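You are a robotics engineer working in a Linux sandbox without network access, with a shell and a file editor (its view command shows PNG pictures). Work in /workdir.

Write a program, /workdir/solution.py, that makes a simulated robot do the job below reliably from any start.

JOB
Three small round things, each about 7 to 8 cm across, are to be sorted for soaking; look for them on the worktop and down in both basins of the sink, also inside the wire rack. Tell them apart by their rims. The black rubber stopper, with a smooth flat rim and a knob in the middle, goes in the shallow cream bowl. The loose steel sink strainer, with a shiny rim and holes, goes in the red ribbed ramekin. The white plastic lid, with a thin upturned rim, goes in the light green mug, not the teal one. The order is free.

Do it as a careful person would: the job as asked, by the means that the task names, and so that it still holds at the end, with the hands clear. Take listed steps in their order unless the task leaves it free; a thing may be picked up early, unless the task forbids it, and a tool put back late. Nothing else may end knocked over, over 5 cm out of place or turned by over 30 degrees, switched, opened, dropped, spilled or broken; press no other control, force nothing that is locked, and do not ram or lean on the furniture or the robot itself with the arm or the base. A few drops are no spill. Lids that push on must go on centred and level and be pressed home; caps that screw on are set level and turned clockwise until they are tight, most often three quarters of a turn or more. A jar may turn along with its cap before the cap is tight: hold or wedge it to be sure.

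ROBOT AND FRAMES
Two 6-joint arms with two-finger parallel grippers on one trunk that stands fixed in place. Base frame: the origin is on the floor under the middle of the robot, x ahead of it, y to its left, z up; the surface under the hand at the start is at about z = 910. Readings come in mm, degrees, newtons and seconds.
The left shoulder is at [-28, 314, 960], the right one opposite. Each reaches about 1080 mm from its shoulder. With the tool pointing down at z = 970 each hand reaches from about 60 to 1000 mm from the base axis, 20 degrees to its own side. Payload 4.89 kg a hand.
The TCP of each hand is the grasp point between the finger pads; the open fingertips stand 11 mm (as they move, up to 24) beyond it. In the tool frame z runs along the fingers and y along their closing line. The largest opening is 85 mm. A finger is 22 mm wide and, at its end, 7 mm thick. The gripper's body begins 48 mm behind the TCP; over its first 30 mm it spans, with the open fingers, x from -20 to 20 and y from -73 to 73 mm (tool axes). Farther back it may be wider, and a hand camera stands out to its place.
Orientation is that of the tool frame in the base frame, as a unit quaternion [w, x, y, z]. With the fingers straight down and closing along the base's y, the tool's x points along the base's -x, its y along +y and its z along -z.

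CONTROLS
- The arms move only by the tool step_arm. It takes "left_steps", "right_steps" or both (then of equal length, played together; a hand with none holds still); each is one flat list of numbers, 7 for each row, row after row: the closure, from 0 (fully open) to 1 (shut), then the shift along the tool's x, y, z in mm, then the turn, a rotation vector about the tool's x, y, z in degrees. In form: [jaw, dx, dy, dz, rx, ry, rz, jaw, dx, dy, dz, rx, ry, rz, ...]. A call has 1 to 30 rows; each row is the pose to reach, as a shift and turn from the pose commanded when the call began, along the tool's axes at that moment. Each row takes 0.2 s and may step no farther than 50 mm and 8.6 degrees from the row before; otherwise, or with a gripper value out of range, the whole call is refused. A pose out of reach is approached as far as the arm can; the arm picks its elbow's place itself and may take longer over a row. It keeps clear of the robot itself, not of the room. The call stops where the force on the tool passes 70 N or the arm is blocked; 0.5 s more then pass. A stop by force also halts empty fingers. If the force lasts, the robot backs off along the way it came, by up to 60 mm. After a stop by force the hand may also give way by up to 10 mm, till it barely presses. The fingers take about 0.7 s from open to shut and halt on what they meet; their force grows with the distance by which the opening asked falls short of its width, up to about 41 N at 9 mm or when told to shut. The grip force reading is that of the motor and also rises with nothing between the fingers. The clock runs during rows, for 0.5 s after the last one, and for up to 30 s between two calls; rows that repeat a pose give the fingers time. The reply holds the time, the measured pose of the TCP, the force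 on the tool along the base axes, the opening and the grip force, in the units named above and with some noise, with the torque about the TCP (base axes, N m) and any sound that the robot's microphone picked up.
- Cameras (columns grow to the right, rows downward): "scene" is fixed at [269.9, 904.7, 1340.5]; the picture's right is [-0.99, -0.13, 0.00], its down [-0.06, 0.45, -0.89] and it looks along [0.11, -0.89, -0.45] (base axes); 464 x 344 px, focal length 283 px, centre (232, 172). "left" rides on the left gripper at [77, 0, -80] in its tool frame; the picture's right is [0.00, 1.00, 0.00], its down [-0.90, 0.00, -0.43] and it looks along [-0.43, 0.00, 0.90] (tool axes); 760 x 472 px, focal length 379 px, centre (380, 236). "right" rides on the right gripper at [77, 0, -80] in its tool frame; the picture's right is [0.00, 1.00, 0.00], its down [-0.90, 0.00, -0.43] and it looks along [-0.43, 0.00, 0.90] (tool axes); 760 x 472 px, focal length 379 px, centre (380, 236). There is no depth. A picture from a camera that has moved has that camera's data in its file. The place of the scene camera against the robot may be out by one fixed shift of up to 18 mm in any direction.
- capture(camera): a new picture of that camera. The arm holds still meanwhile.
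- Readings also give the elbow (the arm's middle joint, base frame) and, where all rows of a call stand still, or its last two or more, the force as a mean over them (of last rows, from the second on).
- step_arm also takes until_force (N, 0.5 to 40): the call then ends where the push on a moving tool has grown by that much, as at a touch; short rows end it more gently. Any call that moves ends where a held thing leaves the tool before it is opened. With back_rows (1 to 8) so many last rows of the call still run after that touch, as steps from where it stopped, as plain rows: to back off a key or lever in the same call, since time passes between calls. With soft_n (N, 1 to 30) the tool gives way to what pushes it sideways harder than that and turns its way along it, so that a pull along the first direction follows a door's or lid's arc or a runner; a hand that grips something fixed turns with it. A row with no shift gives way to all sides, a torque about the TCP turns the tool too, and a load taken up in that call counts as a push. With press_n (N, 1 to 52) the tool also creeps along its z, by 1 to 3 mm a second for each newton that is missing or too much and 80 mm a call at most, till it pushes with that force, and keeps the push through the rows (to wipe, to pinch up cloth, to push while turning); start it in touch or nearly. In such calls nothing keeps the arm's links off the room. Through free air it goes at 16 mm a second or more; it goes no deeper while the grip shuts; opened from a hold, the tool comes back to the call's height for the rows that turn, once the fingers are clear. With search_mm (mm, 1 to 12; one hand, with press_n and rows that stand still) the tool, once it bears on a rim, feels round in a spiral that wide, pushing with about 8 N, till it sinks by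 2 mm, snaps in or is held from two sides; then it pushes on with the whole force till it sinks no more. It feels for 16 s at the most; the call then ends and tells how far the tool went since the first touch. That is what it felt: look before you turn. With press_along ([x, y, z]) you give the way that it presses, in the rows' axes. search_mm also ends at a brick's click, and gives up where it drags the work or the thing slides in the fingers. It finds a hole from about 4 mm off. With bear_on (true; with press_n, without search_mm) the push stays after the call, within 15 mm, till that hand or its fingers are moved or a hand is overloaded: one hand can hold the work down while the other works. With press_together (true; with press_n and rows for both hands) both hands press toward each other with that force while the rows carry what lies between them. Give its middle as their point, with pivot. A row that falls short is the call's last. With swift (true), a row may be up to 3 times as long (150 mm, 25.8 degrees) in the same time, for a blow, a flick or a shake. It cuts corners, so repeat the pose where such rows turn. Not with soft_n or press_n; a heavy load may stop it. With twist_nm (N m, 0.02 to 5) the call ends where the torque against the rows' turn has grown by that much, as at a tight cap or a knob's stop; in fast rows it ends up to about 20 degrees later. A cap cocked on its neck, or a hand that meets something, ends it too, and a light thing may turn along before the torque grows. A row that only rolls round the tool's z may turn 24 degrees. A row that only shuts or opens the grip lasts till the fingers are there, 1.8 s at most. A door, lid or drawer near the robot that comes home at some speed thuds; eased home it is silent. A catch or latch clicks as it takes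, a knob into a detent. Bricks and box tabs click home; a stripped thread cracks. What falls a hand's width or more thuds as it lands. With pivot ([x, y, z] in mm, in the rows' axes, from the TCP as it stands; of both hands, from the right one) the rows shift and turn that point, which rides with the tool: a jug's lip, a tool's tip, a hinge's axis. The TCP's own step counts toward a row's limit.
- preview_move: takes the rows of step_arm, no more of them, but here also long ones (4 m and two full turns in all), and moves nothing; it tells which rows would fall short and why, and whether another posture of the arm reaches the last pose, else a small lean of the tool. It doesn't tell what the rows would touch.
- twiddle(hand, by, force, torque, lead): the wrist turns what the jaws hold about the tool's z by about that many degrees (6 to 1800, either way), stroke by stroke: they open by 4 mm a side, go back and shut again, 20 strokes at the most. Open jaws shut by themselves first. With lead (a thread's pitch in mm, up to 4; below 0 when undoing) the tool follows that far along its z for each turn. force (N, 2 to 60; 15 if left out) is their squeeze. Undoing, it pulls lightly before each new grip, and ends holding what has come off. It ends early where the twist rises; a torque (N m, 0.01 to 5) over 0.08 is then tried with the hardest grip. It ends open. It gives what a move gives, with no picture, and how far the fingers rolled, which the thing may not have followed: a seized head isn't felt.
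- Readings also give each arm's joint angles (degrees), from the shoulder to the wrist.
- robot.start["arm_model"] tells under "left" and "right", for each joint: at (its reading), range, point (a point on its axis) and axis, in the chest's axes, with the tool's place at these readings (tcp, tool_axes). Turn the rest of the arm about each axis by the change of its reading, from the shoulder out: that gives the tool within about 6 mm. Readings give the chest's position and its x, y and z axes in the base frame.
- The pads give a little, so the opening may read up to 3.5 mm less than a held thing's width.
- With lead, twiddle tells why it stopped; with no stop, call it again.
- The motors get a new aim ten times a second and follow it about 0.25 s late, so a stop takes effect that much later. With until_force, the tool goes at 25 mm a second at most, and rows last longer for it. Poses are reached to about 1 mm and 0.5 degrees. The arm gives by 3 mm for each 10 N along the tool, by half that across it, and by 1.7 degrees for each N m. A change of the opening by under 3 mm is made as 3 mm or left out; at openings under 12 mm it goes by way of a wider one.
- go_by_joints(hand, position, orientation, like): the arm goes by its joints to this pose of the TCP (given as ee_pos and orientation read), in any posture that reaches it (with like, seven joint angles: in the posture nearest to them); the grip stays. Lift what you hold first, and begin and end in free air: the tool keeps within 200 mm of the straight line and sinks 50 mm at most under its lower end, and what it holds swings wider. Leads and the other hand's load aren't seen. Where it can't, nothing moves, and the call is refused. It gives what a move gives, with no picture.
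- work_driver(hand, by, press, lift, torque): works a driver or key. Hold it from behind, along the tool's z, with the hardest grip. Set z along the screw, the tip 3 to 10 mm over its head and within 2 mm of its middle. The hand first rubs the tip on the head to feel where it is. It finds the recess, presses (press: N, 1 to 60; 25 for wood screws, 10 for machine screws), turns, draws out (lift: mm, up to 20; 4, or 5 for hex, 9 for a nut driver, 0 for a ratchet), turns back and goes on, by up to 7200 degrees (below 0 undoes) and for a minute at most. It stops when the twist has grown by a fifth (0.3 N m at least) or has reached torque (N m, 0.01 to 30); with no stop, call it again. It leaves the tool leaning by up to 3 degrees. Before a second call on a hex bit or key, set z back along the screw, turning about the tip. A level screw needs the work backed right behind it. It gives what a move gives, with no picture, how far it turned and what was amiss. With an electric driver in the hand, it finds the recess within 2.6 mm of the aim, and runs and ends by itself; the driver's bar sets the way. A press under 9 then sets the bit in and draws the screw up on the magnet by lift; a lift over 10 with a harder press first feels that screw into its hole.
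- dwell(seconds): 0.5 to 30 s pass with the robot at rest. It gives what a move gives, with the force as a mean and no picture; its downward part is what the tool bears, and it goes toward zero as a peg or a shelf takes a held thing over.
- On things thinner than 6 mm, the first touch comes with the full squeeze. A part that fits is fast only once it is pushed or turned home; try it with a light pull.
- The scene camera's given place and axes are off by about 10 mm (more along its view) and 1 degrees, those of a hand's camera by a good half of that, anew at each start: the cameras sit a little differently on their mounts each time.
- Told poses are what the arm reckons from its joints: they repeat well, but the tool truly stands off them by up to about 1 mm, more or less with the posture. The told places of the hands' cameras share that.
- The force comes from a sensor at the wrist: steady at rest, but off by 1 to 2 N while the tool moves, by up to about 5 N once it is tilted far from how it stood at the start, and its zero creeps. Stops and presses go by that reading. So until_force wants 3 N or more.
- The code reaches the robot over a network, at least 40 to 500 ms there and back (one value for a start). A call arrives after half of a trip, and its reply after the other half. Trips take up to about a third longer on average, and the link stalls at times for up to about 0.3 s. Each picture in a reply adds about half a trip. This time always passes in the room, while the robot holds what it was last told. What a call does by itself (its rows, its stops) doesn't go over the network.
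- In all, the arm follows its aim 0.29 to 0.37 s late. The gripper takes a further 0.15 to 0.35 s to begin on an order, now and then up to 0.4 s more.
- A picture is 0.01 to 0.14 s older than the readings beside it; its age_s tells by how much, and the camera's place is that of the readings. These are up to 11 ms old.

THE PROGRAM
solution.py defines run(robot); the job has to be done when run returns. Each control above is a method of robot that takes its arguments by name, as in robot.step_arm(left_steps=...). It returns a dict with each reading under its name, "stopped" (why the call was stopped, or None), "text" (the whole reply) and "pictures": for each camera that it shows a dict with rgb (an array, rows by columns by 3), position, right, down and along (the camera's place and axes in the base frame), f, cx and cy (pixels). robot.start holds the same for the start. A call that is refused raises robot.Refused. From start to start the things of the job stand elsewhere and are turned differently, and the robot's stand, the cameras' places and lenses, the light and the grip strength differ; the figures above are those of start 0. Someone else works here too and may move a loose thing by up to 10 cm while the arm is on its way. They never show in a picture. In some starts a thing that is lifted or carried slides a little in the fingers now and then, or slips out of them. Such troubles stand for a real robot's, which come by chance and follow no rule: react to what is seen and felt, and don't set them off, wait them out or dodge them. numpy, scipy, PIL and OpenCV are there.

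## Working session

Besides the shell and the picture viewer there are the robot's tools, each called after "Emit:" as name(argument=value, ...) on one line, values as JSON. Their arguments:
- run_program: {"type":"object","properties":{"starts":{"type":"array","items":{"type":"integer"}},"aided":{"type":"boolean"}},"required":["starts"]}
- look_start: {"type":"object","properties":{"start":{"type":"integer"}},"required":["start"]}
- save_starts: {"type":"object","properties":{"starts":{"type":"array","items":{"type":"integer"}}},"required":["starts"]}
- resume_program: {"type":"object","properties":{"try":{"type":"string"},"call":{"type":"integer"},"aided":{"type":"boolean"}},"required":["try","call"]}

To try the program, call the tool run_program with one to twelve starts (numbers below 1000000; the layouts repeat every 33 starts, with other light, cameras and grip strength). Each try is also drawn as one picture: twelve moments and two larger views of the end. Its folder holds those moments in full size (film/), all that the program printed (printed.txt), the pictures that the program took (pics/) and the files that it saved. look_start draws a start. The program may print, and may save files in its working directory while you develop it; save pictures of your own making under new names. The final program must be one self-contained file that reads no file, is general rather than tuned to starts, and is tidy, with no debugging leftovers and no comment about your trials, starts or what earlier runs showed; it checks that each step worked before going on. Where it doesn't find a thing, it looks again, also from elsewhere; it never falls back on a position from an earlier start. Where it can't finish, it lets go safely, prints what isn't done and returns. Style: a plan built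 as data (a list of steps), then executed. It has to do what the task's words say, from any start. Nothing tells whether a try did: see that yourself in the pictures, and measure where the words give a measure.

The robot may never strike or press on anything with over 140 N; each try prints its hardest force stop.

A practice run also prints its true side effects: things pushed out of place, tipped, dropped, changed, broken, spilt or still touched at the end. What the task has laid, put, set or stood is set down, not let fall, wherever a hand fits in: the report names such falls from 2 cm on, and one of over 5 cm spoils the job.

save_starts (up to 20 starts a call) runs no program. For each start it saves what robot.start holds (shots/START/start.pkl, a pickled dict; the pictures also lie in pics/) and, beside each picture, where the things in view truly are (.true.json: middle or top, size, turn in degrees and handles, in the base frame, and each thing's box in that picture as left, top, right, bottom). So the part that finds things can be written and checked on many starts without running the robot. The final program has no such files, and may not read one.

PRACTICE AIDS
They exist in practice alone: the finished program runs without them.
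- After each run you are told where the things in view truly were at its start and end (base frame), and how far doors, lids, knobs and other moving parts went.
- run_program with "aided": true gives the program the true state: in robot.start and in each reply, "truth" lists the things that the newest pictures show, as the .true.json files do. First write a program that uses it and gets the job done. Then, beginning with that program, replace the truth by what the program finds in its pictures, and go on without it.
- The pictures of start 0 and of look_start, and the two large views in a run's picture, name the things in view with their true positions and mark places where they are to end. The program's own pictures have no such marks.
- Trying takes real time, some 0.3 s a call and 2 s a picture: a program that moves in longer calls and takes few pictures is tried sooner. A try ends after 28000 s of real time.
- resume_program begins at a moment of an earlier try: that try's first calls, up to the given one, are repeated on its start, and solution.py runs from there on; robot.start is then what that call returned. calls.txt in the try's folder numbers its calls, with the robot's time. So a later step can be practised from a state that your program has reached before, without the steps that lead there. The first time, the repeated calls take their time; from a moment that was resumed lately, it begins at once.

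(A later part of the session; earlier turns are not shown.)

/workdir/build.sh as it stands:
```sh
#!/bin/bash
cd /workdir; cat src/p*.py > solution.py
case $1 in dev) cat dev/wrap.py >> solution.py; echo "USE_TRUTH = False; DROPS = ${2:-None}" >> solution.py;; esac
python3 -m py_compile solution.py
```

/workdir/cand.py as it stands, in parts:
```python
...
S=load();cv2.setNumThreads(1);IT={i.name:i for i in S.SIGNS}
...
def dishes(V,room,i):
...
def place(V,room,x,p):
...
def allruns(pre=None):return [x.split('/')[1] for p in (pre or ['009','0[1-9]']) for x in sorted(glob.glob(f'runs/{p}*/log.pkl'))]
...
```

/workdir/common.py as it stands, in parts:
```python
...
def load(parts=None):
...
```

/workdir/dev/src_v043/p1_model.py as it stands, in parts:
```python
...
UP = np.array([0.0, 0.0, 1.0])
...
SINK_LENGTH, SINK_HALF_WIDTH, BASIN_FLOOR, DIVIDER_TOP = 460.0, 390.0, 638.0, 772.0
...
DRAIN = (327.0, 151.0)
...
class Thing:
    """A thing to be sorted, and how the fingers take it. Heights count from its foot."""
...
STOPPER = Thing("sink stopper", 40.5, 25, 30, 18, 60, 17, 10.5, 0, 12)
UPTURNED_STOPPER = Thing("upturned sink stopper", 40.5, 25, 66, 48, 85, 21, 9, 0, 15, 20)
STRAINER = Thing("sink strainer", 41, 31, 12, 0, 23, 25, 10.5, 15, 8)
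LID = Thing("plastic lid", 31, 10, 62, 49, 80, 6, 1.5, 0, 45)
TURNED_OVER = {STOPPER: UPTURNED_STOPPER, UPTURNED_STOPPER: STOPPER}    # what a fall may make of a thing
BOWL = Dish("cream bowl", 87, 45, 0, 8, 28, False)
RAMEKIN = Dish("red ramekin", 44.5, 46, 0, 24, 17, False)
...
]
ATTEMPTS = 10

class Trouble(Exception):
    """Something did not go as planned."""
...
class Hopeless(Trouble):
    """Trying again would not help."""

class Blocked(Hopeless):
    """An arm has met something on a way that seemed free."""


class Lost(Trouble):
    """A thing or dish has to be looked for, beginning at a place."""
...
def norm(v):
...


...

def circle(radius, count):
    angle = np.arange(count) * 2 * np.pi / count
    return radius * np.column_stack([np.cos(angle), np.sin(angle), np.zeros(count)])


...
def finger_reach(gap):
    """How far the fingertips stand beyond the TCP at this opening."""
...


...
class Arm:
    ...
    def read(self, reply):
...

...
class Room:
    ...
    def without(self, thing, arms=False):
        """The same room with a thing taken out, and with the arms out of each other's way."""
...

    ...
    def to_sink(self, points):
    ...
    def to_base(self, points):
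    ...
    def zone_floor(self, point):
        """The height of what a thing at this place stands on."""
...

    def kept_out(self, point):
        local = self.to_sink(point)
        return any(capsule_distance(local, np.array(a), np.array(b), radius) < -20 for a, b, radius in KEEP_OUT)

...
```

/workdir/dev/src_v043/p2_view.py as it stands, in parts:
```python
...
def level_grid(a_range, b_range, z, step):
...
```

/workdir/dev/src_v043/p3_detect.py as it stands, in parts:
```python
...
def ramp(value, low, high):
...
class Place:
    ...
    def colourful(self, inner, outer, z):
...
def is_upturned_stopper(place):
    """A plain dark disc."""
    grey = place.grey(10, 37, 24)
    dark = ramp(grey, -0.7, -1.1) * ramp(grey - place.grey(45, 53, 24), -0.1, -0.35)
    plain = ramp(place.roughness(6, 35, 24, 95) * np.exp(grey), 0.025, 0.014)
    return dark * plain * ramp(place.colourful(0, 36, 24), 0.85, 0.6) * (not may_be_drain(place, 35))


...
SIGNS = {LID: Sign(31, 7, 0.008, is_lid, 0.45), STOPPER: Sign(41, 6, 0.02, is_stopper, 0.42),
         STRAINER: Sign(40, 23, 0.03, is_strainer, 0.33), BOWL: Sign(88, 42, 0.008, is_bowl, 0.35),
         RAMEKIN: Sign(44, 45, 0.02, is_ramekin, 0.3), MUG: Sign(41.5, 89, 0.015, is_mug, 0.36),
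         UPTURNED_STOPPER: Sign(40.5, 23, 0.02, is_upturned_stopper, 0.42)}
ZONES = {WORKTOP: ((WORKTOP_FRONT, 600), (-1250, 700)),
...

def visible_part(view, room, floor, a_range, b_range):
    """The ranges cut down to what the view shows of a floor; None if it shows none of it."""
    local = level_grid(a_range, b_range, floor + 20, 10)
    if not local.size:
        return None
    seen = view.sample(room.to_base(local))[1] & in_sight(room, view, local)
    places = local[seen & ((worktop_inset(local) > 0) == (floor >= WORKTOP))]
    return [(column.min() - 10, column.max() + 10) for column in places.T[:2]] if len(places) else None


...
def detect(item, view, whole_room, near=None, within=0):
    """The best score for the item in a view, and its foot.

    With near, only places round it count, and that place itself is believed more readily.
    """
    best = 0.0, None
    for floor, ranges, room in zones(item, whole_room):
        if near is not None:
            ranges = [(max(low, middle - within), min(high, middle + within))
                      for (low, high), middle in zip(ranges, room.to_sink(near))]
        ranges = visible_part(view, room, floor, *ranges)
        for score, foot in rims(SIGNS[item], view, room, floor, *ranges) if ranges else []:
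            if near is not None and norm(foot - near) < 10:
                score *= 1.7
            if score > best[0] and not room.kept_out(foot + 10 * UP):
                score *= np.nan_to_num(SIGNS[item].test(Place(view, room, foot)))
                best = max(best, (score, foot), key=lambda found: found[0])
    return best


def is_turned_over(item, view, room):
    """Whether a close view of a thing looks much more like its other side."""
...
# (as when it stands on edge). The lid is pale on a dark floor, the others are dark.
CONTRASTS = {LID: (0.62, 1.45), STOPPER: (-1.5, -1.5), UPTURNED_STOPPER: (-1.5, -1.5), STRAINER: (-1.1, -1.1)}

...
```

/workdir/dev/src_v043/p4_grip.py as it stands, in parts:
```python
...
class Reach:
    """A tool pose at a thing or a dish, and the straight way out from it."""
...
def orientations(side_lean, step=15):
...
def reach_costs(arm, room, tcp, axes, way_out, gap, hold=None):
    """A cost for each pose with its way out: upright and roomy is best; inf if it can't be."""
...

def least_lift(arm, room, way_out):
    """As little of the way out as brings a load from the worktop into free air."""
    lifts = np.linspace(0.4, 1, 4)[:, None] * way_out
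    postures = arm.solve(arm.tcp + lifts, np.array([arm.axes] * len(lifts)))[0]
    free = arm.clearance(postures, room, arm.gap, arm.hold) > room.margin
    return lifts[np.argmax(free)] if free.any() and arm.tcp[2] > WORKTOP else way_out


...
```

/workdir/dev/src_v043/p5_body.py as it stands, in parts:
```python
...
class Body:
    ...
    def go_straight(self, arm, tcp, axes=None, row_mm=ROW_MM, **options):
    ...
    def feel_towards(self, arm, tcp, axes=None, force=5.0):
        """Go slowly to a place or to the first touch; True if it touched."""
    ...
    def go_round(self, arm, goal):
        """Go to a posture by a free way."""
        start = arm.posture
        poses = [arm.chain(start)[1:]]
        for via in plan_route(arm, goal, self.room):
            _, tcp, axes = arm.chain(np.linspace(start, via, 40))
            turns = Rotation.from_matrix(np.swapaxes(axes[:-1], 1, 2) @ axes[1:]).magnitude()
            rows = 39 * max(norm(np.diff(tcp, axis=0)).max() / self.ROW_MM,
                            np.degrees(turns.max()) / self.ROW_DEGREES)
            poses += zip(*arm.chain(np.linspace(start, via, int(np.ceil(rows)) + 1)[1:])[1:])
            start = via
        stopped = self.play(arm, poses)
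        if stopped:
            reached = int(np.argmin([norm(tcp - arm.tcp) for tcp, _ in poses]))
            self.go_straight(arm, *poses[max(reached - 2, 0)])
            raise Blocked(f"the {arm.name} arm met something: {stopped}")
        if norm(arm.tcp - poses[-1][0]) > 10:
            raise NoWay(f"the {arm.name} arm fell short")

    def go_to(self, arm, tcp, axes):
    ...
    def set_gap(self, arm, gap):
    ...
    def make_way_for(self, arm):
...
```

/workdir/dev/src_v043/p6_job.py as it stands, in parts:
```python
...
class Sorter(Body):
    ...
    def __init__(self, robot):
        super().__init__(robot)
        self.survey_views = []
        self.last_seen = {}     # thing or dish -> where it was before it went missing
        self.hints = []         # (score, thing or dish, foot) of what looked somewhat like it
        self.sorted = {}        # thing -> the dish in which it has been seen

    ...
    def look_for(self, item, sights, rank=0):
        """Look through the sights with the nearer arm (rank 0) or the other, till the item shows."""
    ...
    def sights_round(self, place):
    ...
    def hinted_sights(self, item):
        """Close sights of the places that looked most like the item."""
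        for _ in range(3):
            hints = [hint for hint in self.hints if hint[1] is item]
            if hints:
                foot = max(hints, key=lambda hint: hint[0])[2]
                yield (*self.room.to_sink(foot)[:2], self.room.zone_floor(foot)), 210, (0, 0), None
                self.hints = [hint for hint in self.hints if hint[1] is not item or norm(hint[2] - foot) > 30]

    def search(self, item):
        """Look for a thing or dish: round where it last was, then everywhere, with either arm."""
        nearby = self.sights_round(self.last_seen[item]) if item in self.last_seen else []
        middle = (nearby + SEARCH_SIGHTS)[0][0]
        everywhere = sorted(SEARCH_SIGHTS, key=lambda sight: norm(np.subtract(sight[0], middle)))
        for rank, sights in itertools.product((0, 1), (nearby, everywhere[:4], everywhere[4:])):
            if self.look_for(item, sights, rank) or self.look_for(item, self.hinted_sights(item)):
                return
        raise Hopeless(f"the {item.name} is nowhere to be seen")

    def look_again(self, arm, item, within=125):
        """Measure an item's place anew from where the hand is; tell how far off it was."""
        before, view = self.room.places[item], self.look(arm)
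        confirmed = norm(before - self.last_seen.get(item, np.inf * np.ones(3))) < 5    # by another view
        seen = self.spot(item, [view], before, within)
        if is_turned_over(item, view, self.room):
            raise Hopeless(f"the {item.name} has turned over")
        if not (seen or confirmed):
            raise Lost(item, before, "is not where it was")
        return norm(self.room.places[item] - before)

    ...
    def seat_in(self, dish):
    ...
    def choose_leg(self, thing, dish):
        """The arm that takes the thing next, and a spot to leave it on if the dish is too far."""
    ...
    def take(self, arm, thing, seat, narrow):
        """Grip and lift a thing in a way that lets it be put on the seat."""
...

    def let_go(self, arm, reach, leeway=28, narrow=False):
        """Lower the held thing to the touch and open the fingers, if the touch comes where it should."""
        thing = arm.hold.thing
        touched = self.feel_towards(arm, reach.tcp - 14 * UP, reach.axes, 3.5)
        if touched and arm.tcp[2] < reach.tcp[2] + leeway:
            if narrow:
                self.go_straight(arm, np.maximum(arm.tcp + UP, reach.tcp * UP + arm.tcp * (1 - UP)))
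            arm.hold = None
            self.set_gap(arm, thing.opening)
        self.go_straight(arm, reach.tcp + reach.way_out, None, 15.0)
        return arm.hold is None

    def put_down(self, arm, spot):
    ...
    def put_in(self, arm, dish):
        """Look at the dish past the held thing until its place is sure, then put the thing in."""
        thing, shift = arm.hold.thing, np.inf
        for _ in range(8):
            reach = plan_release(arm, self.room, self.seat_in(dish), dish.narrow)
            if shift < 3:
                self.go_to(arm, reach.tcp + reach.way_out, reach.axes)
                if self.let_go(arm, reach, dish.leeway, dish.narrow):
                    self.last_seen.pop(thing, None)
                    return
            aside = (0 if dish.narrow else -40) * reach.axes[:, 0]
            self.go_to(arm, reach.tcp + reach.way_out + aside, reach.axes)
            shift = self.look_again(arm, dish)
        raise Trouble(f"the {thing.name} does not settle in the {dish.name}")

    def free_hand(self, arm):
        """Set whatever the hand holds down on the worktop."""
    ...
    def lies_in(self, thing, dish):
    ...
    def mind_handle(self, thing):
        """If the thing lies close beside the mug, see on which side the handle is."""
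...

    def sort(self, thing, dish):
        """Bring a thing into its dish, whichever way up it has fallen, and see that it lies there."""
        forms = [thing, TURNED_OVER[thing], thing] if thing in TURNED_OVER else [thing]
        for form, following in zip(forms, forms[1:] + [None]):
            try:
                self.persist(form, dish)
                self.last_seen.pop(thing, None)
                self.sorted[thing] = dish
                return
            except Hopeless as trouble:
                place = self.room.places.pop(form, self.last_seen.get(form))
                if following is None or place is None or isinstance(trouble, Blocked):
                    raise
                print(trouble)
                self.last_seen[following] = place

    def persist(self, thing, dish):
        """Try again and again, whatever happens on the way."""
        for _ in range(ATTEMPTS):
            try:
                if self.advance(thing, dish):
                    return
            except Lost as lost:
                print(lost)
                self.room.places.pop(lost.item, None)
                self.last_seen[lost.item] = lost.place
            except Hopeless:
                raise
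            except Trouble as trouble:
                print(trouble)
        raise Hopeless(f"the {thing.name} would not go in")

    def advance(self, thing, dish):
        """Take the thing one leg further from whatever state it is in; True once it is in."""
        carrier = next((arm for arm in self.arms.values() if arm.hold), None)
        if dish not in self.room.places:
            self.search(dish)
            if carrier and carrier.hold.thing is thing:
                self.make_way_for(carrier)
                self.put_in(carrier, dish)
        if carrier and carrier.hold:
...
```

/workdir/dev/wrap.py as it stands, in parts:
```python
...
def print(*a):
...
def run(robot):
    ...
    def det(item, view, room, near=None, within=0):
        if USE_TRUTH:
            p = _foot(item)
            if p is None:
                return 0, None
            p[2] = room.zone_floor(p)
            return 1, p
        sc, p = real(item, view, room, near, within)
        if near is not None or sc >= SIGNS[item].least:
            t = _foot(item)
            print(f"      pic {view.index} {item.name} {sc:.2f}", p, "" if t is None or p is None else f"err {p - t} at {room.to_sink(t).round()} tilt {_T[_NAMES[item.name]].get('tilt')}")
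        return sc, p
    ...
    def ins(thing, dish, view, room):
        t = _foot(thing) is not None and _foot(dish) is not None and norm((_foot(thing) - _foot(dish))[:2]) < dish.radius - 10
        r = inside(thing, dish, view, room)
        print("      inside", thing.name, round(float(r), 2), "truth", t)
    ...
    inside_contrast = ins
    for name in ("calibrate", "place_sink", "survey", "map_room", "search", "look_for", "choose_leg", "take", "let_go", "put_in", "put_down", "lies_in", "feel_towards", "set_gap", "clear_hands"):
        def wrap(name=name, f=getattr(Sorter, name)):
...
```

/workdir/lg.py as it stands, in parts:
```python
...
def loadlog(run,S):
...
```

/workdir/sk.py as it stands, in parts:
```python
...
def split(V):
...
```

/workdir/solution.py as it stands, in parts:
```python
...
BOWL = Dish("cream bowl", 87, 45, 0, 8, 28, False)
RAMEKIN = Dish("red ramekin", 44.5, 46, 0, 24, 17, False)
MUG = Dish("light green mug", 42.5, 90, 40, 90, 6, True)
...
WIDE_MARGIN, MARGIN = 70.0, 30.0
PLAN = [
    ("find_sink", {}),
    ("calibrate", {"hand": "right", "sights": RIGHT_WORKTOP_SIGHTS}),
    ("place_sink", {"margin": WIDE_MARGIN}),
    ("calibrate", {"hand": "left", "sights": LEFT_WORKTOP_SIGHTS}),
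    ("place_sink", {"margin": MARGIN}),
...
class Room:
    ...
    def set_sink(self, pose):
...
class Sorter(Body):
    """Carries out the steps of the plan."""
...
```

View /workdir/v/a.png

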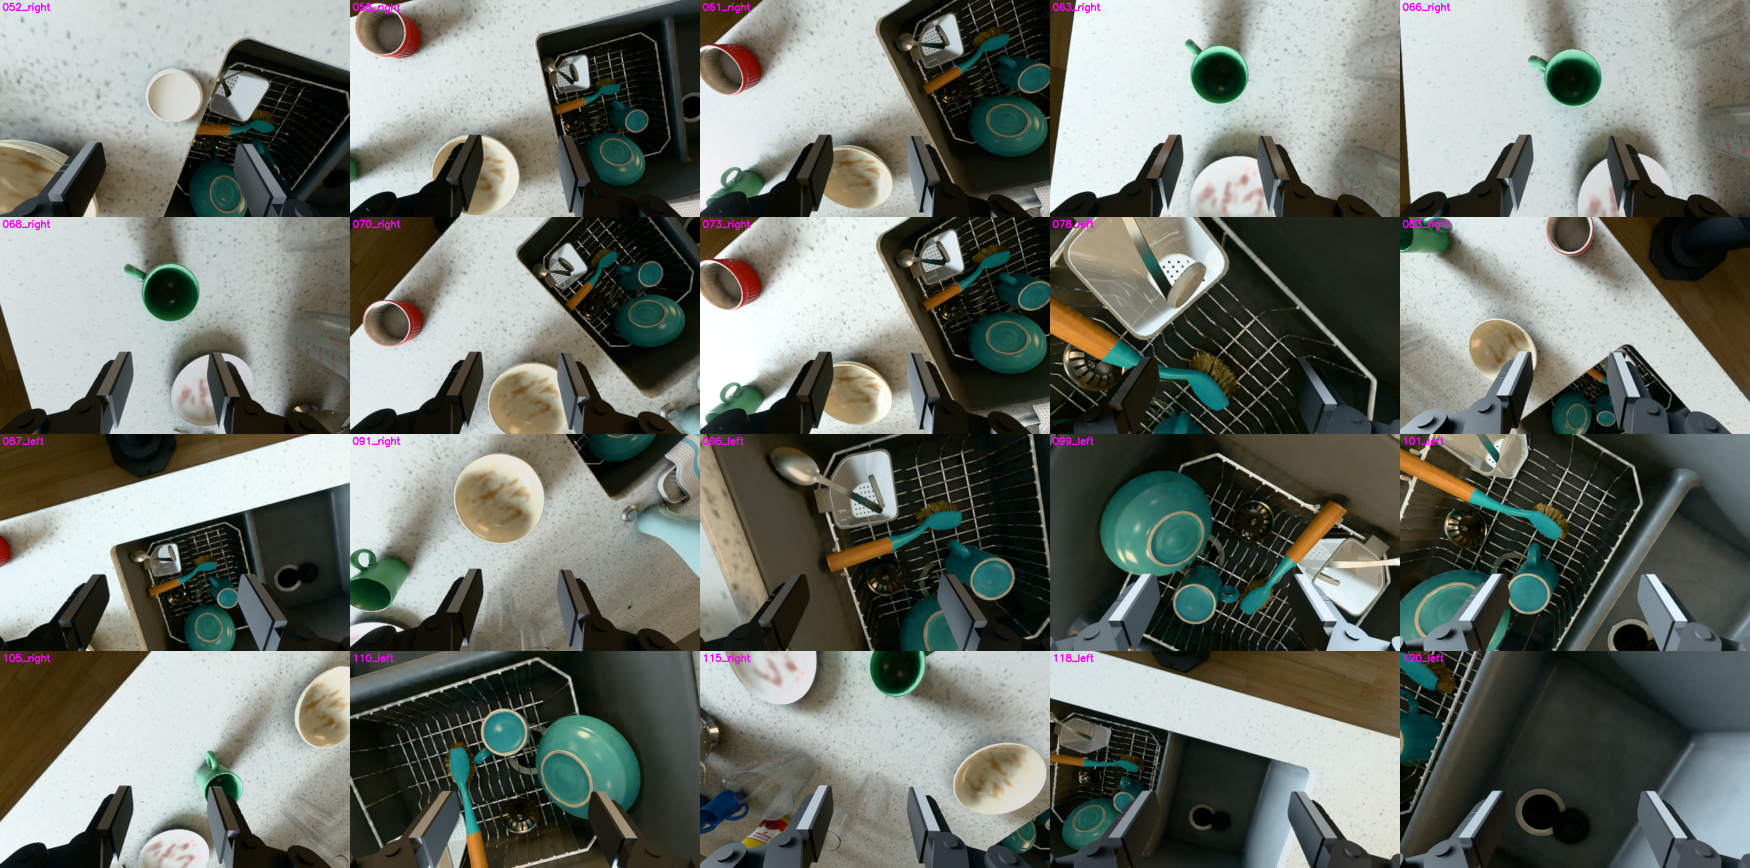

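```bash
cd /workdir && python3 - <<'E'
import glob,re
for f in sorted(glob.glob('runs/*/trace.txt')):
    L=open(f).read().split('\n');by={}
    for l in L:
        m=re.match(r'\s+pic (\d+) (upturned sink stopper|sink stopper) ([\d.]+) .*tilt (\d+)',l)
        if m:by.setdefault(int(m[1]),{})[m[2]]=(float(m[3]),int(m[4]))
    o=[(k,v['sink stopper'][0],v['upturned sink stopper'][0],v['sink stopper'][1]) for k,v in by.items() if len(v)==2]
    up=[x for x in o if x[3]>90];bad=[x for x in o if x[3]<90 and x[2]>0.6*x[1]]
    if up or bad:print(f[5:-10],'upturned',up,'doubtful upright',bad)
E
cat up.py | head -40; ls runs/*/log.pkl | wc -l
```

```text
029_start4110 upturned [] doubtful upright [(33, 0.82, 0.95, 0), (35, 1.2, 0.89, 0)]
029_start4113 upturned [] doubtful upright [(23, 0.61, 0.51, 0)]
029_start4138 upturned [] doubtful upright [(20, 0.77, 0.75, 0)]
031_start5003 upturned [] doubtful upright [(17, 1.15, 1.25, 0)]
031_start5011 upturned [] doubtful upright [(68, 0.59, 0.39, 0)]
039_start5011 upturned [] doubtful upright [(18, 1.0, 1.1, 0)]
039_start6024 upturned [] doubtful upright [(17, 1.22, 0.91, 0)]
039_start6054 upturned [] doubtful upright [(66, 1.39, 1.07, 0)]
039_start6123 upturned [] doubtful upright [(19, 1.32, 0.95, 0)]
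039_start6133 upturned [] doubtful upright [(19, 0.86, 0.81, 0)]
042_start8000 upturned [(38, 0.46, 1.49, 180), (40, 0.45, 1.58, 180)] doubtful upright []
042_start8020 upturned [] doubtful upright [(19, 1.1, 0.86, 0)]
042_start8031 upturned [] doubtful upright [(19, 1.11, 1.08, 0), (20, 1.11, 0.75, 0)]
from cand import *
def f(r):
    V,room,A,D=loadlog(r,S);out=[]
    for v in V:
        st=v.e['stack']
        if 'look_again' not in st or v.hold or 'sink stopper' not in v.F:continue
        t=v.F['sink stopper'].copy();t[2]=room.zone_floor(t)
        pl=v.e['places'];p=pl.get('sink stopper',pl.get('upturned sink stopper'))
        if p is None or S.norm(p-v.tcp)>200:continue
        dishes(V,room,v.index);row=[]
        for it in (S.STOPPER,S.UPTURNED_STOPPER):
            a,pa=S.detect(it,v,room,p,125);q=pa if a>=.42 else p
            own,other=(S.detect(f,v,room,q,15)[0] for f in (it,S.TURNED_OVER[it]))
            room.places[it]=q;row.append((round(float(own),2),round(float(other),2),bool(S.is_turned_over(it,v,room))));del room.places[it]
        out.append((r,v.index,v.T['sink stopper'].get('tilt'),int(t[2]),*row))
    return out
if __name__=='__main__':
    R=sum(Pool(2).map(f,allruns(['009','01']),1),[]);pickle.dump(R,open('up.pkl','wb'))
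    up=[x for x in R if (x[2] or 0)<90];dn=[x for x in R if (x[2] or 0)>=90]
    print(len(up),'upright: called upturned',sum(x[4][2] for x in up),' called back upright',sum(x[5][2] for x in up))
    print(len(dn),'upturned: called upturned',sum(x[4][2] for x in dn),' called back upright',sum(x[5][2] for x in dn))
    [print(x) for x in sorted(up,key=lambda x:-x[4][1]/(x[4][0]+.01))[:6]];print()
    [print(x) for x in sorted(dn,key=lambda x:x[4][1]/(x[4][0]+.01))[:10]];print()
    [print(x) for x in sorted(dn,key=lambda x:-x[5][1]/(x[5][0]+.01))[:4]]
109
```

```bash
cd /workdir && cat cand.py | head -50; cat > up2.py <<'E'
from cand import *
def f(r):
    V,room,A,D=loadlog(r,S);out=[]
    for v in V:
        if v.hold or 'sink stopper' not in v.F or v.index<8 and v.index%3:continue
        t=v.F['sink stopper'].copy();t[2]=room.zone_floor(t);dishes(V,room,v.index)
        close='look_again' in v.e['stack'] and S.norm(t-v.tcp)<200
        if not close and v.index>8 and v.index%2:continue
        a,b=(S.detect(x,v,room,t,15)[0] for x in (S.STOPPER,S.UPTURNED_STOPPER))
        sc,p=S.detect(S.UPTURNED_STOPPER,v,room) if v.index%4==1 else (0,None)
        false=sc if p is not None and S.norm((p-t)[:2])>40 else 0
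        out.append((r,v.index,v.T['sink stopper'].get('tilt') or 0,int(t[2]),close,round(float(a),2),round(float(b),2),round(float(false),2),None if p is None else room.to_sink(p).round()))
    return out
if __name__=='__main__':
    rs=sorted(p.split('/')[1] for p in glob.glob('runs/*/log.pkl'))
    R=sum(Pool(2).map(f,rs),[]);pickle.dump(R,open('up2.pkl','wb'))
E
time python3 up2.py
```

```text
# all rim candidates in the logged views, labelled; cached per run
from lg import *
import sys,time,os
from multiprocessing import Pool
S=load();cv2.setNumThreads(1);IT={i.name:i for i in S.SIGNS}
def kind(v):return [s for s in v.e['stack'] if s not in('look_at','g','take_views','<genexpr>','spot','look_again')][0]
def dishes(V,room,i):
    F={}
    for v in V[::-1]+V[:i+1]:F.update(v.F)
    room.places={d:F[d.name]*[1,1,0]+[0,0,910] for d in(S.BOWL,S.MUG,S.RAMEKIN) if d.name in F}
def place(V,room,x,p):
    dishes(V,room,x['i']);it=IT[x['item']]
    return S.Place(V[x['i']],[r for f,_,r in S.zones(it,room) if abs(f-p[2])<.5][0],p)
def one(r):
    f=f'cache/{r}.pkl'
    if os.path.exists(f):return pickle.load(open(f,'rb'))
    V,room,A,D=loadlog(r,S);out=[]
    for v in V[:34]:
        if not v.T:continue
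        dishes(V,room,v.index)
        for it in S.SIGNS:
            if v.hold and v.hold.thing is it or isinstance(it,S.Dish) and v.index%3:continue
            t=v.F.get(it.name);odd=t is not None and isinstance(it,S.Thing) and (v.T[it.name].get('tilt',0)%180>15 or it is S.LID and (t[2]>913 or t[2]<900))
            vis=0;C=[]
            for floor,rg,rm in S.zones(it,room):
                if t is not None and not odd and abs(t[2]-floor)<6:
                    ring=t+S.circle(it.radius,24)+[0,0,S.SIGNS[it].rise];vis=(v.sample(ring[None])[1]&S.in_sight(rm,v,room.to_sink(ring[None]))).mean()
                rg=S.visible_part(v,rm,floor,*rg)
                if rg:C+=[c for c in S.rims(S.SIGNS[it],v,rm,floor,*rg) if not room.kept_out(c[1]+[0,0,10])]
            lab_=[0 if t is None else 2 if odd and S.norm((p-t)[:2])<45 else 1 if S.norm(p-t)<12 else 0 for s,p in C]
            out.append(dict(run=r,i=v.index,item=it.name,C=C,lab=lab_,vis=vis,t=t,dist=None if t is None else S.norm(t-v.camera()[0]),kind=kind(v)))
    pickle.dump(out,open(f,'wb'));return out
def allruns(pre=None):return [x.split('/')[1] for p in (pre or ['009','0[1-9]']) for x in sorted(glob.glob(f'runs/{p}*/log.pkl'))]
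if __name__=='__main__':
    os.makedirs('cache',exist_ok=True);t=time.time();R=sum(Pool(2).map(one,allruns(sys.argv[1:]),1),[]);print(time.time()-t,len(R))multiprocessing.pool.RemoteTraceback: 
"""
Traceback (most recent call last):
  File "/workdir/up2.py", line 3, in f
    V,room,A,D=loadlog(r,S);out=[]
               ~~~~~~~^^^^^
  File "/workdir/lg.py", line 6, in loadlog
    A={h:S.Arm(h,D['start']) for h in('left','right')};room=S.Room(list(A.values()));room.set_sink(D['sink']);room.margin=30
                 ~^^^^^^^^^
TypeError: list indices must be integers or slices, not str
"""

The above exception was the direct cause of the following exception:

Traceback (most recent call last):
  File "/workdir/up2.py", line 16, in <module>
    R=sum(Pool(2).map(f,rs),[]);pickle.dump(R,open('up2.pkl','wb'))
          ~~~~~~~~~~~^^^^^^
TypeError: list indices must be integers or slices, not str

real	1m14.687s
user	2m5.763s
sys	0m15.574s
```

```bash
cd /workdir && sed -i "s/rs=sorted(p.split.*/rs=allruns(['009','01','02','03','04'])/" up2.py && time python3 up2.py && python3 - <<'E'
import pickle,numpy as np
R=pickle.load(open('up2.pkl','rb'));print(len(R))
for name,sel in (('upright',lambda x:x[2]<20),('upturned',lambda x:x[2]>160)):
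  for close in (True,False):
    X=[x for x in R if sel(x) and x[4]==close and max(x[5:7])>.6]
    r=np.array([x[6]/(x[5]+.01) for x in X]);print(name,'close' if close else 'far',len(X),np.percentile(r,[0,2,10,50,90,98,100]).round(2))
print('false');[print(x) for x in sorted(R,key=lambda x:-x[7])[:15]]
E
```

```text
2036
upright close 179 [0.   0.   0.   0.   0.66 1.08 1.28]
upright far 188 [0.   0.   0.   0.   0.53 0.83 0.91]
upturned close 101 [1.57 1.78 2.35 3.22 3.97 5.43 5.96]
upturned far 68 [0.   0.   1.67 2.42 3.57 4.41 4.55]
false
('039_start6085', 137, 63, 910, np.True_, 0.0, 0.0, 0.25, array([ 214., -788.,  910.]))
('018_start24', 17, 0, 638, np.True_, 1.38, 0.18, 0.19, array([ 30., 312., 638.]))
('013_start26', 17, 0, 638, np.True_, 1.33, 0.0, 0.16, array([ 207., -313.,  655.]))
('042_start8019', 17, 0, 638, np.True_, 1.55, 0.0, 0.07, array([291., 141., 638.]))
('012_start16', 29, 0, 910, np.True_, 1.58, 0.0, 0.03, array([ 377., -299.,  655.]))
('009_start0', 0, 0, 638, False, 0.0, 0.0, 0.0, None)
('009_start0', 3, 0, 638, False, 0.0, 0.0, 0.0, None)
('009_start0', 6, 0, 638, False, 0.0, 0.0, 0.0, None)
('009_start0', 8, 0, 638, False, 0.0, 0.0, 0.0, None)
('009_start0', 10, 0, 638, False, 0.0, 0.0, 0.0, None)
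('009_start0', 12, 0, 638, False, 0.0, 0.0, 0.0, None)
('009_start0', 14, 0, 638, np.False_, 0.0, 0.0, 0.0, None)
('009_start0', 18, 0, 638, np.True_, 1.55, 0.0, 0.0, None)
('009_start0', 19, 0, 638, np.True_, 1.55, 0.0, 0.0, None)
('009_start0', 20, 0, 638, np.True_, 1.56, 0.0, 0.0, None)
real	1m28.685s
user	2m35.163s
sys	0m13.712s
```

```bash
cd /workdir && python3 - <<'E'
import re
def sub(f,*pairs):
    s=open(f).read()
    for a,b in pairs:
        assert s.count(a)==1,(f,a,s.count(a));s=s.replace(a,b)
    open(f,'w').write(s)
sub('src/p1_model.py',
('UPTURNED_STOPPER = Thing("upturned sink stopper", 40.5, 25, 66, 48, 85, 21, 9, 0, 15, 20)\n','UPTURNED_STOPPER = Thing("sink stopper", 40.5, 25, 66, 48, 85, 21, 9, 0, 15, 20)    # as a fall may leave it\n'),
('TURNED_OVER = {STOPPER: UPTURNED_STOPPER, UPTURNED_STOPPER: STOPPER}    # what a fall may make of a thing\n',''),
('ATTEMPTS = 10','ATTEMPTS = 14'),
('''class Blocked(Hopeless):
    """An arm has met something on a way that seemed free."""


''',''),
('''    def kept_out(self, point):''','''    def against_wall(self, thing):
        """Whether a thing lies so near a wall of the empty basin that it may lean on it."""
        a, b, z = self.to_sink(self.places[thing])
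        return z == BASIN_FLOOR and min(a, SINK_LENGTH - a, b, SINK_HALF_WIDTH - b) < thing.radius + 25

    def way_off_walls(self, foot):
        """The shortest shift to a part of the basin's floor that is clear of walls and drain."""
        spots = level_grid((100, SINK_LENGTH - 99), (100, SINK_HALF_WIDTH - 99), BASIN_FLOOR, 5)
        shifts = self.to_base(spots[norm(spots[..., :2] - DRAIN) > 85]) - foot
        return shifts[np.argmin(norm(shifts))]

    def kept_out(self, point):'''),
)
sub('src/p5_body.py',('raise Blocked(','raise Hopeless('))
s=open('src/p2_view.py').read()
lg=re.search(r'def level_grid.*?\n\n\n',s,re.S)[0];open('src/p2_view.py','w').write(s.replace(lg,''))
sub('src/p1_model.py',('def circle(radius, count):',lg+'def circle(radius, count):'))
s=open('src/p3_detect.py').read()
t=re.search(r'def is_turned_over.*?\n\n\n',s,re.S)[0]
sub('src/p3_detect.py',(t,''),
('"""A plain dark disc."""','"""A plain dark disc. It counts for less, since the upper side may look plain too."""'),
('return dark * plain * ramp(place.colourful(0, 36, 24), 0.85, 0.6)','return 0.7 * dark * plain * ramp(place.colourful(0, 36, 24), 0.85, 0.6)'),
('is_upturned_stopper, 0.42)','is_upturned_stopper, 0.3)'),
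('STOPPER: (-1.5, -1.5), UPTURNED_STOPPER: (-1.5, -1.5), ','STOPPER: (-1.5, -1.5), '),
('def visible_part(','''def forms(item):
    """The ways in which an item may lie."""
    return [form for form in SIGNS if form.name == item.name]


def visible_part('''),
)
sub('src/p4_grip.py',('def least_lift(','''def plan_touch(arm, room, point, shift):
    """The best pose with the shut fingertips on a point, from which they can draw it along."""
    axes = orientations(0)
    tcp, way_out = point - finger_reach(0) * axes[..., 2], -140 * axes[..., 2]
    costs = sum(reach_costs(arm, room, tcp + share * shift, axes, way_out, 0) for share in (0, 1))
    best = np.argmin(costs)
    return Reach(costs[best], tcp[best], axes[best], way_out[best])


def least_lift('''))
s=open('src/p6_job.py').read()
old=re.search(r'    def sort\(self.*?(?=    def review)',s,re.S)[0]
sp=re.search(r'    def spot\(self.*?(?=    def arms_by)',s,re.S)[0]
sub('src/p6_job.py',
('self.last_seen = {}     # thing or dish -> where it was before it went missing','self.last_seen = {}     # name of a thing or dish -> where it was before it went missing'),
('# (score, thing or dish, foot) of','# (score, name, foot) of'),
(sp,'''    def as_it_lies(self, item):
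        """The item in the form in which it was last spotted; None if its place is not known."""
        return next((form for form in forms(item) if form in self.room.places), None)

    def spot(self, item, views, near=None, within=0):
        """Note the item's place, and which way up it lies, if one of the views shows it."""
        finds = [(*detect(form, view, self.room, near, within), form) for view in views for form in forms(item)]
        score, foot, form = max(finds, key=lambda find: find[0], default=(0, None, item))
        if score >= SIGNS[form].least:
            self.room.places.pop(self.as_it_lies(item), None)
            self.room.places[form] = foot
        elif score >= 0.5 * SIGNS[form].least:
            self.hints.append((score, item.name, foot))
        return score >= SIGNS[form].least

'''),
('hint[1] is item]','hint[1] == item.name]'),
('self.hints = [hint for hint in self.hints if hint[1] is not item or norm(hint[2] - foot) > 30]','self.hints = [hint for hint in self.hints if hint[1] != item.name or norm(hint[2] - foot) > 30]'),
('self.sights_round(self.last_seen[item]) if item in self.last_seen else []','self.sights_round(self.last_seen[item.name]) if item.name in self.last_seen else []'),
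('self.last_seen.get(item, np.inf * np.ones(3))) < 5    # by another view','self.last_seen.get(item.name, np.inf)) < 5    # by another view'),
('''        if is_turned_over(item, view, self.room):
            raise Hopeless(''','''        if item not in self.room.places:
            raise Trouble('''),
('''                    self.last_seen.pop(thing, None)
                    return
''','''                    self.last_seen.pop(thing.name, None)
                    return
'''),
('''    def let_go(self''','''    def draw_out(self, thing):
        """Put the shut fingertips on a thing that lies against a wall, and draw it onto open floor."""
        foot, room = self.room.places[thing], self.room.without(thing)
        shift = room.way_off_walls(foot)
        reaches = {arm: plan_touch(arm, room, foot + thing.height * UP, shift) for arm in self.arms.values()}
        arm, reach = min(reaches.items(), key=lambda pair: pair[1].cost)
        if reach.cost == np.inf:
            raise Lost(thing, foot, "cannot be reached where it seems to be")
        self.make_way_for(arm)
        self.set_gap(arm, 0)
        self.go_to(arm, reach.tcp + reach.way_out, reach.axes)
        if self.feel_towards(arm, reach.tcp + (thing.height + 3) * reach.axes[:, 2], reach.axes, 3.5):
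            self.go_straight(arm, arm.tcp + shift, None, 5.0, press_n=4, press_along=(-arm.axes[2]).tolist())
        self.go_straight(arm, arm.tcp + reach.way_out, None, 12.0)
        raise Lost(thing, foot + shift, "had to be drawn away from the wall")

    def let_go(self'''),
(old,'''    def sort(self, thing, dish):
        """Bring a thing into its dish, whatever happens on the way, and see that it lies there."""
        for _ in range(ATTEMPTS):
            try:
                if self.advance(thing, dish):
                    self.last_seen.pop(thing.name, None)
                    self.sorted[thing] = dish
                    return
            except Lost as lost:
                print(lost)
                self.room.places.pop(lost.item, None)
                self.last_seen[lost.item.name] = lost.place
            except Hopeless:
                raise
            except Trouble as trouble:
                print(trouble)
        raise Hopeless(f"the {thing.name} would not go in")

    def advance(self, thing, dish):
        """Take the thing one leg further from whatever state it is in; True once it is in."""
        carrier = next((arm for arm in self.arms.values() if arm.hold), None)
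        if dish not in self.room.places:
            self.search(dish)
            if carrier and carrier.hold.thing in forms(thing):
                self.make_way_for(carrier)
                self.put_in(carrier, dish)
        if carrier and carrier.hold:
            self.free_hand(carrier)
        if not self.as_it_lies(thing):
            astray = self.last_seen.get(thing.name)
            if astray is None or not self.look_for(thing, self.sights_round(astray)):
                if self.lies_in(thing, dish):
                    return True
                self.last_seen.setdefault(thing.name, self.room.places[dish])
                self.search(thing)
        thing = self.as_it_lies(thing)
        if self.room.against_wall(thing):
            self.draw_out(thing)
        self.mind_handle(thing)
        arm, spot = self.choose_leg(thing, dish)
        self.make_way_for(arm)
        if spot is None:
            self.take(arm, thing, self.seat_in(dish), dish.narrow)
            self.put_in(arm, dish)
        else:
            self.take(arm, thing, spot, False)
            self.put_down(arm, spot)
        return False

'''))
E
sed -i 's/"choose_leg", "take",/"choose_leg", "draw_out", "take",/; s/f"      pic {view.index} {item.name} /f"      pic {view.index} {'"'"'upturned '"'"' * (item is UPTURNED_STOPPER)}{item.name} /' dev/wrap.py; grep -n "pic {view" dev/wrap.py
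./build.sh && awk 'length>112' solution.py
cat > up3.py <<'E'
from cand import *
def f(r):
    V,room,A,D=loadlog(r,S);out=[]
    for v in V:
        if v.hold or 'sink stopper' not in v.F or v.index<8:continue
        t=v.F['sink stopper'].copy();t[2]=room.zone_floor(t);dishes(V,room,v.index)
        close='look_again' in v.e['stack'] and S.norm(t-v.tcp)<200
        if t[2]==910 and S.norm((t-room.places.get(S.BOWL,t+999))[:2])<80:continue
        Fm=(S.STOPPER,S.UPTURNED_STOPPER);raw=[S.detect(x,v,room,t+[0,0,11],40) for x in Fm]   # no boost
        row=[[round(float(x[0]),2) for x in raw]]
        if close:row+=[[round(float(S.detect(x,v,room,t if p is None else p,125)[0]),2) for x in Fm] for s,p in raw]
        out.append((r,v.index,v.T['sink stopper'].get('tilt') or 0,close,row))
    return out
if __name__=='__main__':
    R=sum(Pool(2).map(f,allruns(['009','01','02','03','04'])),[]);pickle.dump(R,open('up3.pkl','wb'))
E
cat lg.py; time python3 up3.py
```

```text
78:            print(f"      pic {view.index} {'upturned ' * (item is UPTURNED_STOPPER)}{item.name} {sc:.2f}", p, "" if t is None or p is None else f"err {p - t} at {room.to_sink(t).round()} tilt {_T[_NAMES[item.name]].get('tilt')}")
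from common import *
import cv2
from mont import *
def loadlog(run,S):
    D=pickle.load(open(sorted(glob.glob(f'/workdir/runs/{run}/log.pkl')or glob.glob(f'/workdir/runs/{run}*/log.pkl'))[0],'rb'))
    A={h:S.Arm(h,D['start']) for h in('left','right')};room=S.Room(list(A.values()));room.set_sink(D['sink']);room.margin=30
    if D['rack'] is not None:room.rack_load=D['rack'].astype(np.float32)
    IT={i.name:i for i in S.SIGNS};V=[]
    for i,e in enumerate(D['log']):
        a=A[e['hand']];a.mount=D['mount'][e['hand']];a.tcp,a.axes,a.gap=e['tcp'],e['axes'],e['gap']
        a.hold=e['hold'] and S.Hold(IT[e['hold'][0]],*e['hold'][1:])
        v=S.View(dict(e['pic'],rgb=cv2.imdecode(e['pic']['rgb'],1)),a);v.e=e;v.index=i;v.T={t['name']:t for t in e['truth'] or []};v.F=feet(v.T);V.append(v)
    for h in A:A[h].white=S.worktop_colour([v for v in V if v.arm.name==h and 'calibrate' in v.e['stack']],room)
    return V,room,A,D
if __name__=='__main__':
    import sys
    S=load();V,room,A,D=loadlog(sys.argv[1],S)
    idx=eval('np.r_['+sys.argv[2]+']') if len(sys.argv)>2 else range(len(V))
    idx=[i for i in idx if i<len(V)]
    n=len(idx);cols=6 if n>20 else 4 if n>6 else 3 if n>4 else 2
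    mont([lab(V[i].rgb,f"{i} {[s for s in V[i].e['stack'] if s not in('look_at','g','take_views','<genexpr>','spot','look_again')][0]}") for i in idx],cols,'v/a.png',min(1,1750/760/cols))multiprocessing.pool.RemoteTraceback: 
"""
Traceback (most recent call last):
  File "/workdir/up3.py", line 3, in f
    V,room,A,D=loadlog(r,S);out=[]
               ~~~~~~~^^^^^
  File "/workdir/lg.py", line 11, in loadlog
    a.hold=e['hold'] and S.Hold(IT[e['hold'][0]],*e['hold'][1:])
                                ~~^^^^^^^^^^^^^^
KeyError: 'upturned sink stopper'
"""

The above exception was the direct cause of the following exception:

Traceback (most recent call last):
  File "/workdir/up3.py", line 15, in <module>
    R=sum(Pool(2).map(f,allruns(['009','01','02','03','04'])),[]);pickle.dump(R,open('up3.pkl','wb'))
          ~~~~~~~~~~~^^^^^^^^^^^^^^^^^^^^^^^^^^^^^^^^^^^^^^^^
KeyError: 'upturned sink stopper'

real	3m3.337s
user	5m33.046s
sys	0m15.827s
```

```bash
cd /workdir && sed -i "s/IT={i.name:i for i in S.SIGNS};V=\[\]/IT={i.name:i for i in list(S.SIGNS)[::-1]};IT['upturned sink stopper']=S.UPTURNED_STOPPER;V=[]/" lg.py && time python3 up3.py && python3 - <<'E'
import pickle,numpy as np
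R=pickle.load(open('up3.pkl','rb'));print(len(R))
def win(s):
    i=int(s[1]>s[0]);return ['up','down'][i] if s[i]>=[.42,.3][i] else '-'
from collections import Counter
for name,sel in (('upright',lambda x:x[2]<20),('upturned',lambda x:x[2]>160),('odd',lambda x:20<=x[2]<=160)):
    print(name,'unboosted',Counter(win(x[4][0]) for x in R if sel(x) and max(x[4][0])>.15))
    for k in (1,2):print('   close, believed',['','up','down'][k],Counter(win(x[4][k]) for x in R if sel(x) and x[3]))
for x in R:
    good='up' if x[2]<90 else 'down'
    if any(win(s) not in(good,'-') for s in x[4]):print(x)
E
```

```text
2163
upright unboosted Counter({'up': 434, '-': 29, 'down': 3})
   close, believed up Counter({'up': 179})
   close, believed down Counter({'up': 168, 'down': 11})
upturned unboosted Counter({'down': 230, '-': 5, 'up': 2})
   close, believed up Counter({'down': 101, '-': 4})
   close, believed down Counter({'down': 101, '-': 4})
odd unboosted Counter({'down': 44, '-': 34, 'up': 2})
   close, believed up Counter({'-': 6, 'up': 1})
   close, believed down Counter({'-': 6, 'up': 1})
('010_start3', 9, 0, False, [[0.46, 0.49]])
('011_start4', 16, 0, np.True_, [[0.7, 0.46], [1.19, 0.46], [0.7, 0.79]])
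('011_start5', 9, 0, False, [[0.07, 0.3]])
('012_start17', 17, 0, np.True_, [[0.81, 0.49], [1.4, 0.48], [0.8, 0.83]])
('012_start18', 9, 0, False, [[0.0, 0.37]])
('012_start4', 18, 0, np.True_, [[0.7, 0.45], [1.22, 0.45], [0.69, 0.76]])
('014_start17', 41, 0, np.True_, [[0.82, 0.48], [1.39, 0.49], [0.81, 0.84]])
('014_start4', 20, 0, np.True_, [[0.69, 0.47], [1.17, 0.47], [0.68, 0.81]])
('014_start4', 22, 0, np.True_, [[0.7, 0.44], [1.21, 0.44], [0.7, 0.75]])
('015_start10', 66, 180, False, [[0.65, 0.65]])
('015_start17', 19, 0, np.True_, [[0.72, 0.45], [1.25, 0.45], [0.71, 0.77]])
('031_start5009', 19, 0, np.True_, [[0.71, 0.49], [1.21, 0.49], [0.71, 0.84]])
('042_start8000', 37, 180, False, [[0.44, 0.42]])
('042_start8025', 23, 0, np.True_, [[0.63, 0.42], [1.07, 0.42], [0.63, 0.72]])
('042_start8031', 20, 0, np.True_, [[0.66, 0.53], [1.11, 0.53], [0.66, 0.9]])
('042_start8031', 21, 0, np.True_, [[0.67, 0.49], [1.16, 0.49], [0.68, 0.84]])
real	3m56.643s
user	7m15.302s
sys	0m16.547s
```

```bash
cd /workdir && sed -i 's/if near is not None and norm(foot - near) < 10:/if near is not None and norm(foot - near) < 22:/' src/p3_detect.py && sed -i "s/        if t\[2\]==910 and/        if not close:continue\n        if t[2]==910 and/" up3.py && time python3 up3.py && python3 - <<'E'
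import pickle,numpy as np
R=pickle.load(open('up3.pkl','rb'));print(len(R))
def win(s):
    i=int(s[1]>s[0]);return ['up','down'][i] if s[i]>=[.42,.3][i] else '-'
from collections import Counter
for name,sel in (('upright',lambda x:x[2]<20),('upturned',lambda x:x[2]>160),('odd',lambda x:20<=x[2]<=160)):
    for k in (1,2):print(name,'   close, believed',['','up','down'][k],Counter(win(x[4][k]) for x in R if sel(x) and x[3]))
for x in R:
    good='up' if x[2]<90 else 'down'
    if any(win(s)!=good for s in x[4]):print(x)
print(sorted((round(x[4][1][1]/x[4][1][0],2) for x in R if x[2]<20),reverse=True)[:8],sorted(round(x[4][1][1]/(x[4][1][0]+.01),2) for x in R if x[2]>160)[:12])
E
```

```text
291
upright    close, believed up Counter({'up': 179})
upright    close, believed down Counter({'up': 179})
upturned    close, believed up Counter({'down': 101, '-': 4})
upturned    close, believed down Counter({'down': 101, '-': 4})
odd    close, believed up Counter({'-': 6, 'up': 1})
odd    close, believed down Counter({'-': 6, 'up': 1})
('015_start4', 82, 162, np.True_, [[0.0, 0.0], [0.0, 0.0], [0.0, 0.0]])
('015_start4', 84, 163, np.True_, [[0.0, 0.0], [0.0, 0.0], [0.0, 0.0]])
('015_start4', 85, 147, np.True_, [[0.0, 0.0], [0.18, 0.07], [0.18, 0.07]])
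('015_start4', 86, 143, np.True_, [[0.03, 0.0], [0.1, 0.07], [0.09, 0.07]])
('015_start4', 87, 175, np.True_, [[0.1, 0.0], [0.18, 0.0], [0.1, 0.01]])
('015_start4', 88, 164, np.True_, [[0.0, 0.0], [0.05, 0.0], [0.05, 0.0]])
('015_start4', 89, 154, np.True_, [[0.0, 0.01], [0.1, 0.01], [0.1, 0.03]])
('015_start4', 90, 88, np.True_, [[0.03, 0.0], [0.05, 0.0], [0.03, 0.0]])
('039_start6085', 137, 63, np.True_, [[0.22, 0.01], [0.32, 0.03], [0.3, 0.01]])
('039_start6085', 139, 63, np.True_, [[0.19, 0.02], [0.34, 0.03], [0.33, 0.05]])
[0.9, 0.85, 0.8, 0.77, 0.77, 0.76, 0.72, 0.69] [0.0, 0.0, 0.0, 0.0, 1.09, 1.12, 1.22, 1.32, 1.33, 1.36, 1.38, 1.48]
real	2m53.416s
user	5m13.308s
sys	0m14.563s
```

```bash
cd /workdir && cat > mkres.py <<'E'
# mkres.py START  : dev build that goes on from a moment of an earlier try
import sys,pickle,base64,zlib,subprocess,numpy as np,glob
st=sys.argv[1];extra=sys.argv[2] if len(sys.argv)>2 else ''
subprocess.run(['./build.sh','dev'])
try:D=pickle.load(open(f'dev/state{st}.pkl','rb'));s0=pickle.load(open(f'shots/{st}/start.pkl','rb'))
except FileNotFoundError:
    from lg import *
    S=load();V,room,A,L=loadlog(st,S);s0=L['start']
    D=dict(sink=L['sink'],rack=L['rack'],mount=L['mount'],white={h:a.white for h,a in A.items()},places=V[15].e['places'])
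D['rack']=np.clip(D['rack'],-100,120).round().astype(np.int8);D['start']={k:s0[k] for k in('chest position','arm_model')}
open('solution.py','a').write(f'''
import base64, zlib
_D = _pickle.loads(zlib.decompress(base64.b64decode({base64.b64encode(zlib.compress(pickle.dumps(D),9))!r})))
def _preload(self):
    self.room.set_sink(_D["sink"]); self.room.rack_load = _D["rack"].astype(np.float32); self.room.margin = MARGIN
    for h, a in self.arms.items(): a.mount, a.white = _D["mount"][h], _D["white"][h]
    for i in (BOWL, MUG, RAMEKIN): self.room.places[i] = _D["places"][i.name]
    self.last_seen[STOPPER.name] = self.arms["left"].tcp
Sorter.preload = _preload
is_bare = lambda spot, views: True
PLAN[:] = [("preload", {{}}), ("sort", {{"thing": STOPPER, "dish": BOWL}})]
_run2 = run
def run(robot):
    for k, v in _D["start"].items(): robot.start.setdefault(k, v)
    _run2(robot)
'''+(open(extra).read() if extra else ''))
E
python3 mkres.py 9023 && ls -la solution.py
```

```text
-rw-r--r-- 1 agent agent 338107 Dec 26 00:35 solution.py
```

Emit:
resume_program(try="044_start9023", call=60, aided=true)

```text
start 9023: the program ran to its end; ended at 678 s after 133 calls; force stops 0; side effects: none; picture: runs/046_start9023/film.png
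truly, at the start (base frame, mm): sink stopper middle [829.0, 388.0, 650.0], turned 31.0 degrees; cream bowl middle [800.0, -271.0, 932.0], turned -90.0 degrees; sink strainer middle [887.0, -77.0, 671.0], turned -90.0 degrees; ramekin middle [552.0, -517.0, 933.0], turned -178.0 degrees; plastic lid middle [557.0, -234.0, 915.0], turned 105.0 degrees; green mug middle [994.0, -398.0, 955.0], turned -25.0 degrees
truly, at the end (base frame, mm): sink stopper middle [760.0, 549.0, 659.0], turned -104.0 degrees; cream bowl middle [800.0, -271.0, 932.0], turned -90.0 degrees; sink strainer middle [887.0, -77.0, 671.0], turned -90.0 degrees; ramekin middle [552.0, -517.0, 933.0], turned -178.0 degrees; green mug middle [993.0, -398.0, 955.0], turned -25.0 degrees; mug middle [896.0, 87.0, 701.0], turned -152.0 degrees; sponge tray middle [1133.0, 390.0, 923.0], turned -89.0 degrees; scrub sponge middle [1140.0, 383.0, 936.0]; wire dish rack middle [843.0, 23.0, 705.0], turned -89.0 degrees; soap pump middle [1116.0, 566.0, 1000.0], slid to -0.0 (shut 0.0, open 13.0); dish brush middle [796.0, -27.0, 722.0], turned -89.0 degrees; shallow bowl middle [999.0, 5.0, 754.0], turned -89.0 degrees
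truly, parts that move: dishwasher power button slides from 0 (shut) to 2 (open) mm: -0 at the start, -0 to -0 on the way, -0 at the end; dishwasher program dial turns from 0 (shut) to 240 (open) degrees: 0 at the start, 0 to 0 on the way, 0 at the end; tap lever turns from 0 (shut) to 30 (open) degrees: -0 at the start, -0 to -0 on the way, -0 at the end; temperature collar turns from 0 (shut) to 90 (open) degrees: -0 at the start, -0 to -0 on the way, -0 at the end; tap spout turns from 0 (shut) to 60 (open) degrees: 0 at the start, 0 to 0 on the way, 0 at the end; soap pump slides from 0 (shut) to 13 (open) mm: -0 at the start, -0 to -0 on the way, -0 at the end; left sink cupboard door turns from 0 (shut) to 108 (open) degrees: 0 at the start, 0 to 0 on the way, 0 at the end; grinding plate turns from 0 (shut) to 360 (open) degrees: 0 at the start, 0 to 0 on the way, 0 at the end
the sink stopper had to be drawn away from the wall
the sink stopper had to be drawn away from the wall
the sink stopper had to be drawn away from the wall
the sink stopper had to be drawn away from the wall
the sink stopper had to be drawn away from the wall
the sink stopper had to be drawn away from the wall
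the sink stopper had to be drawn away from the wall
the sink stopper had to be drawn away from the wall
the sink stopper had to be drawn away from the wall
the sink stopper had to be drawn away from the wall
the sink stopper had to be drawn away from the wall
the sink stopper had to be drawn away from the wall
the sink stopper had to be drawn away from the wall
the sink stopper had to be drawn away from the wall
sort: the sink stopper would not go in
the sink stopper is NOT in the cream bowl
[(False, 0.5, 143)]
```

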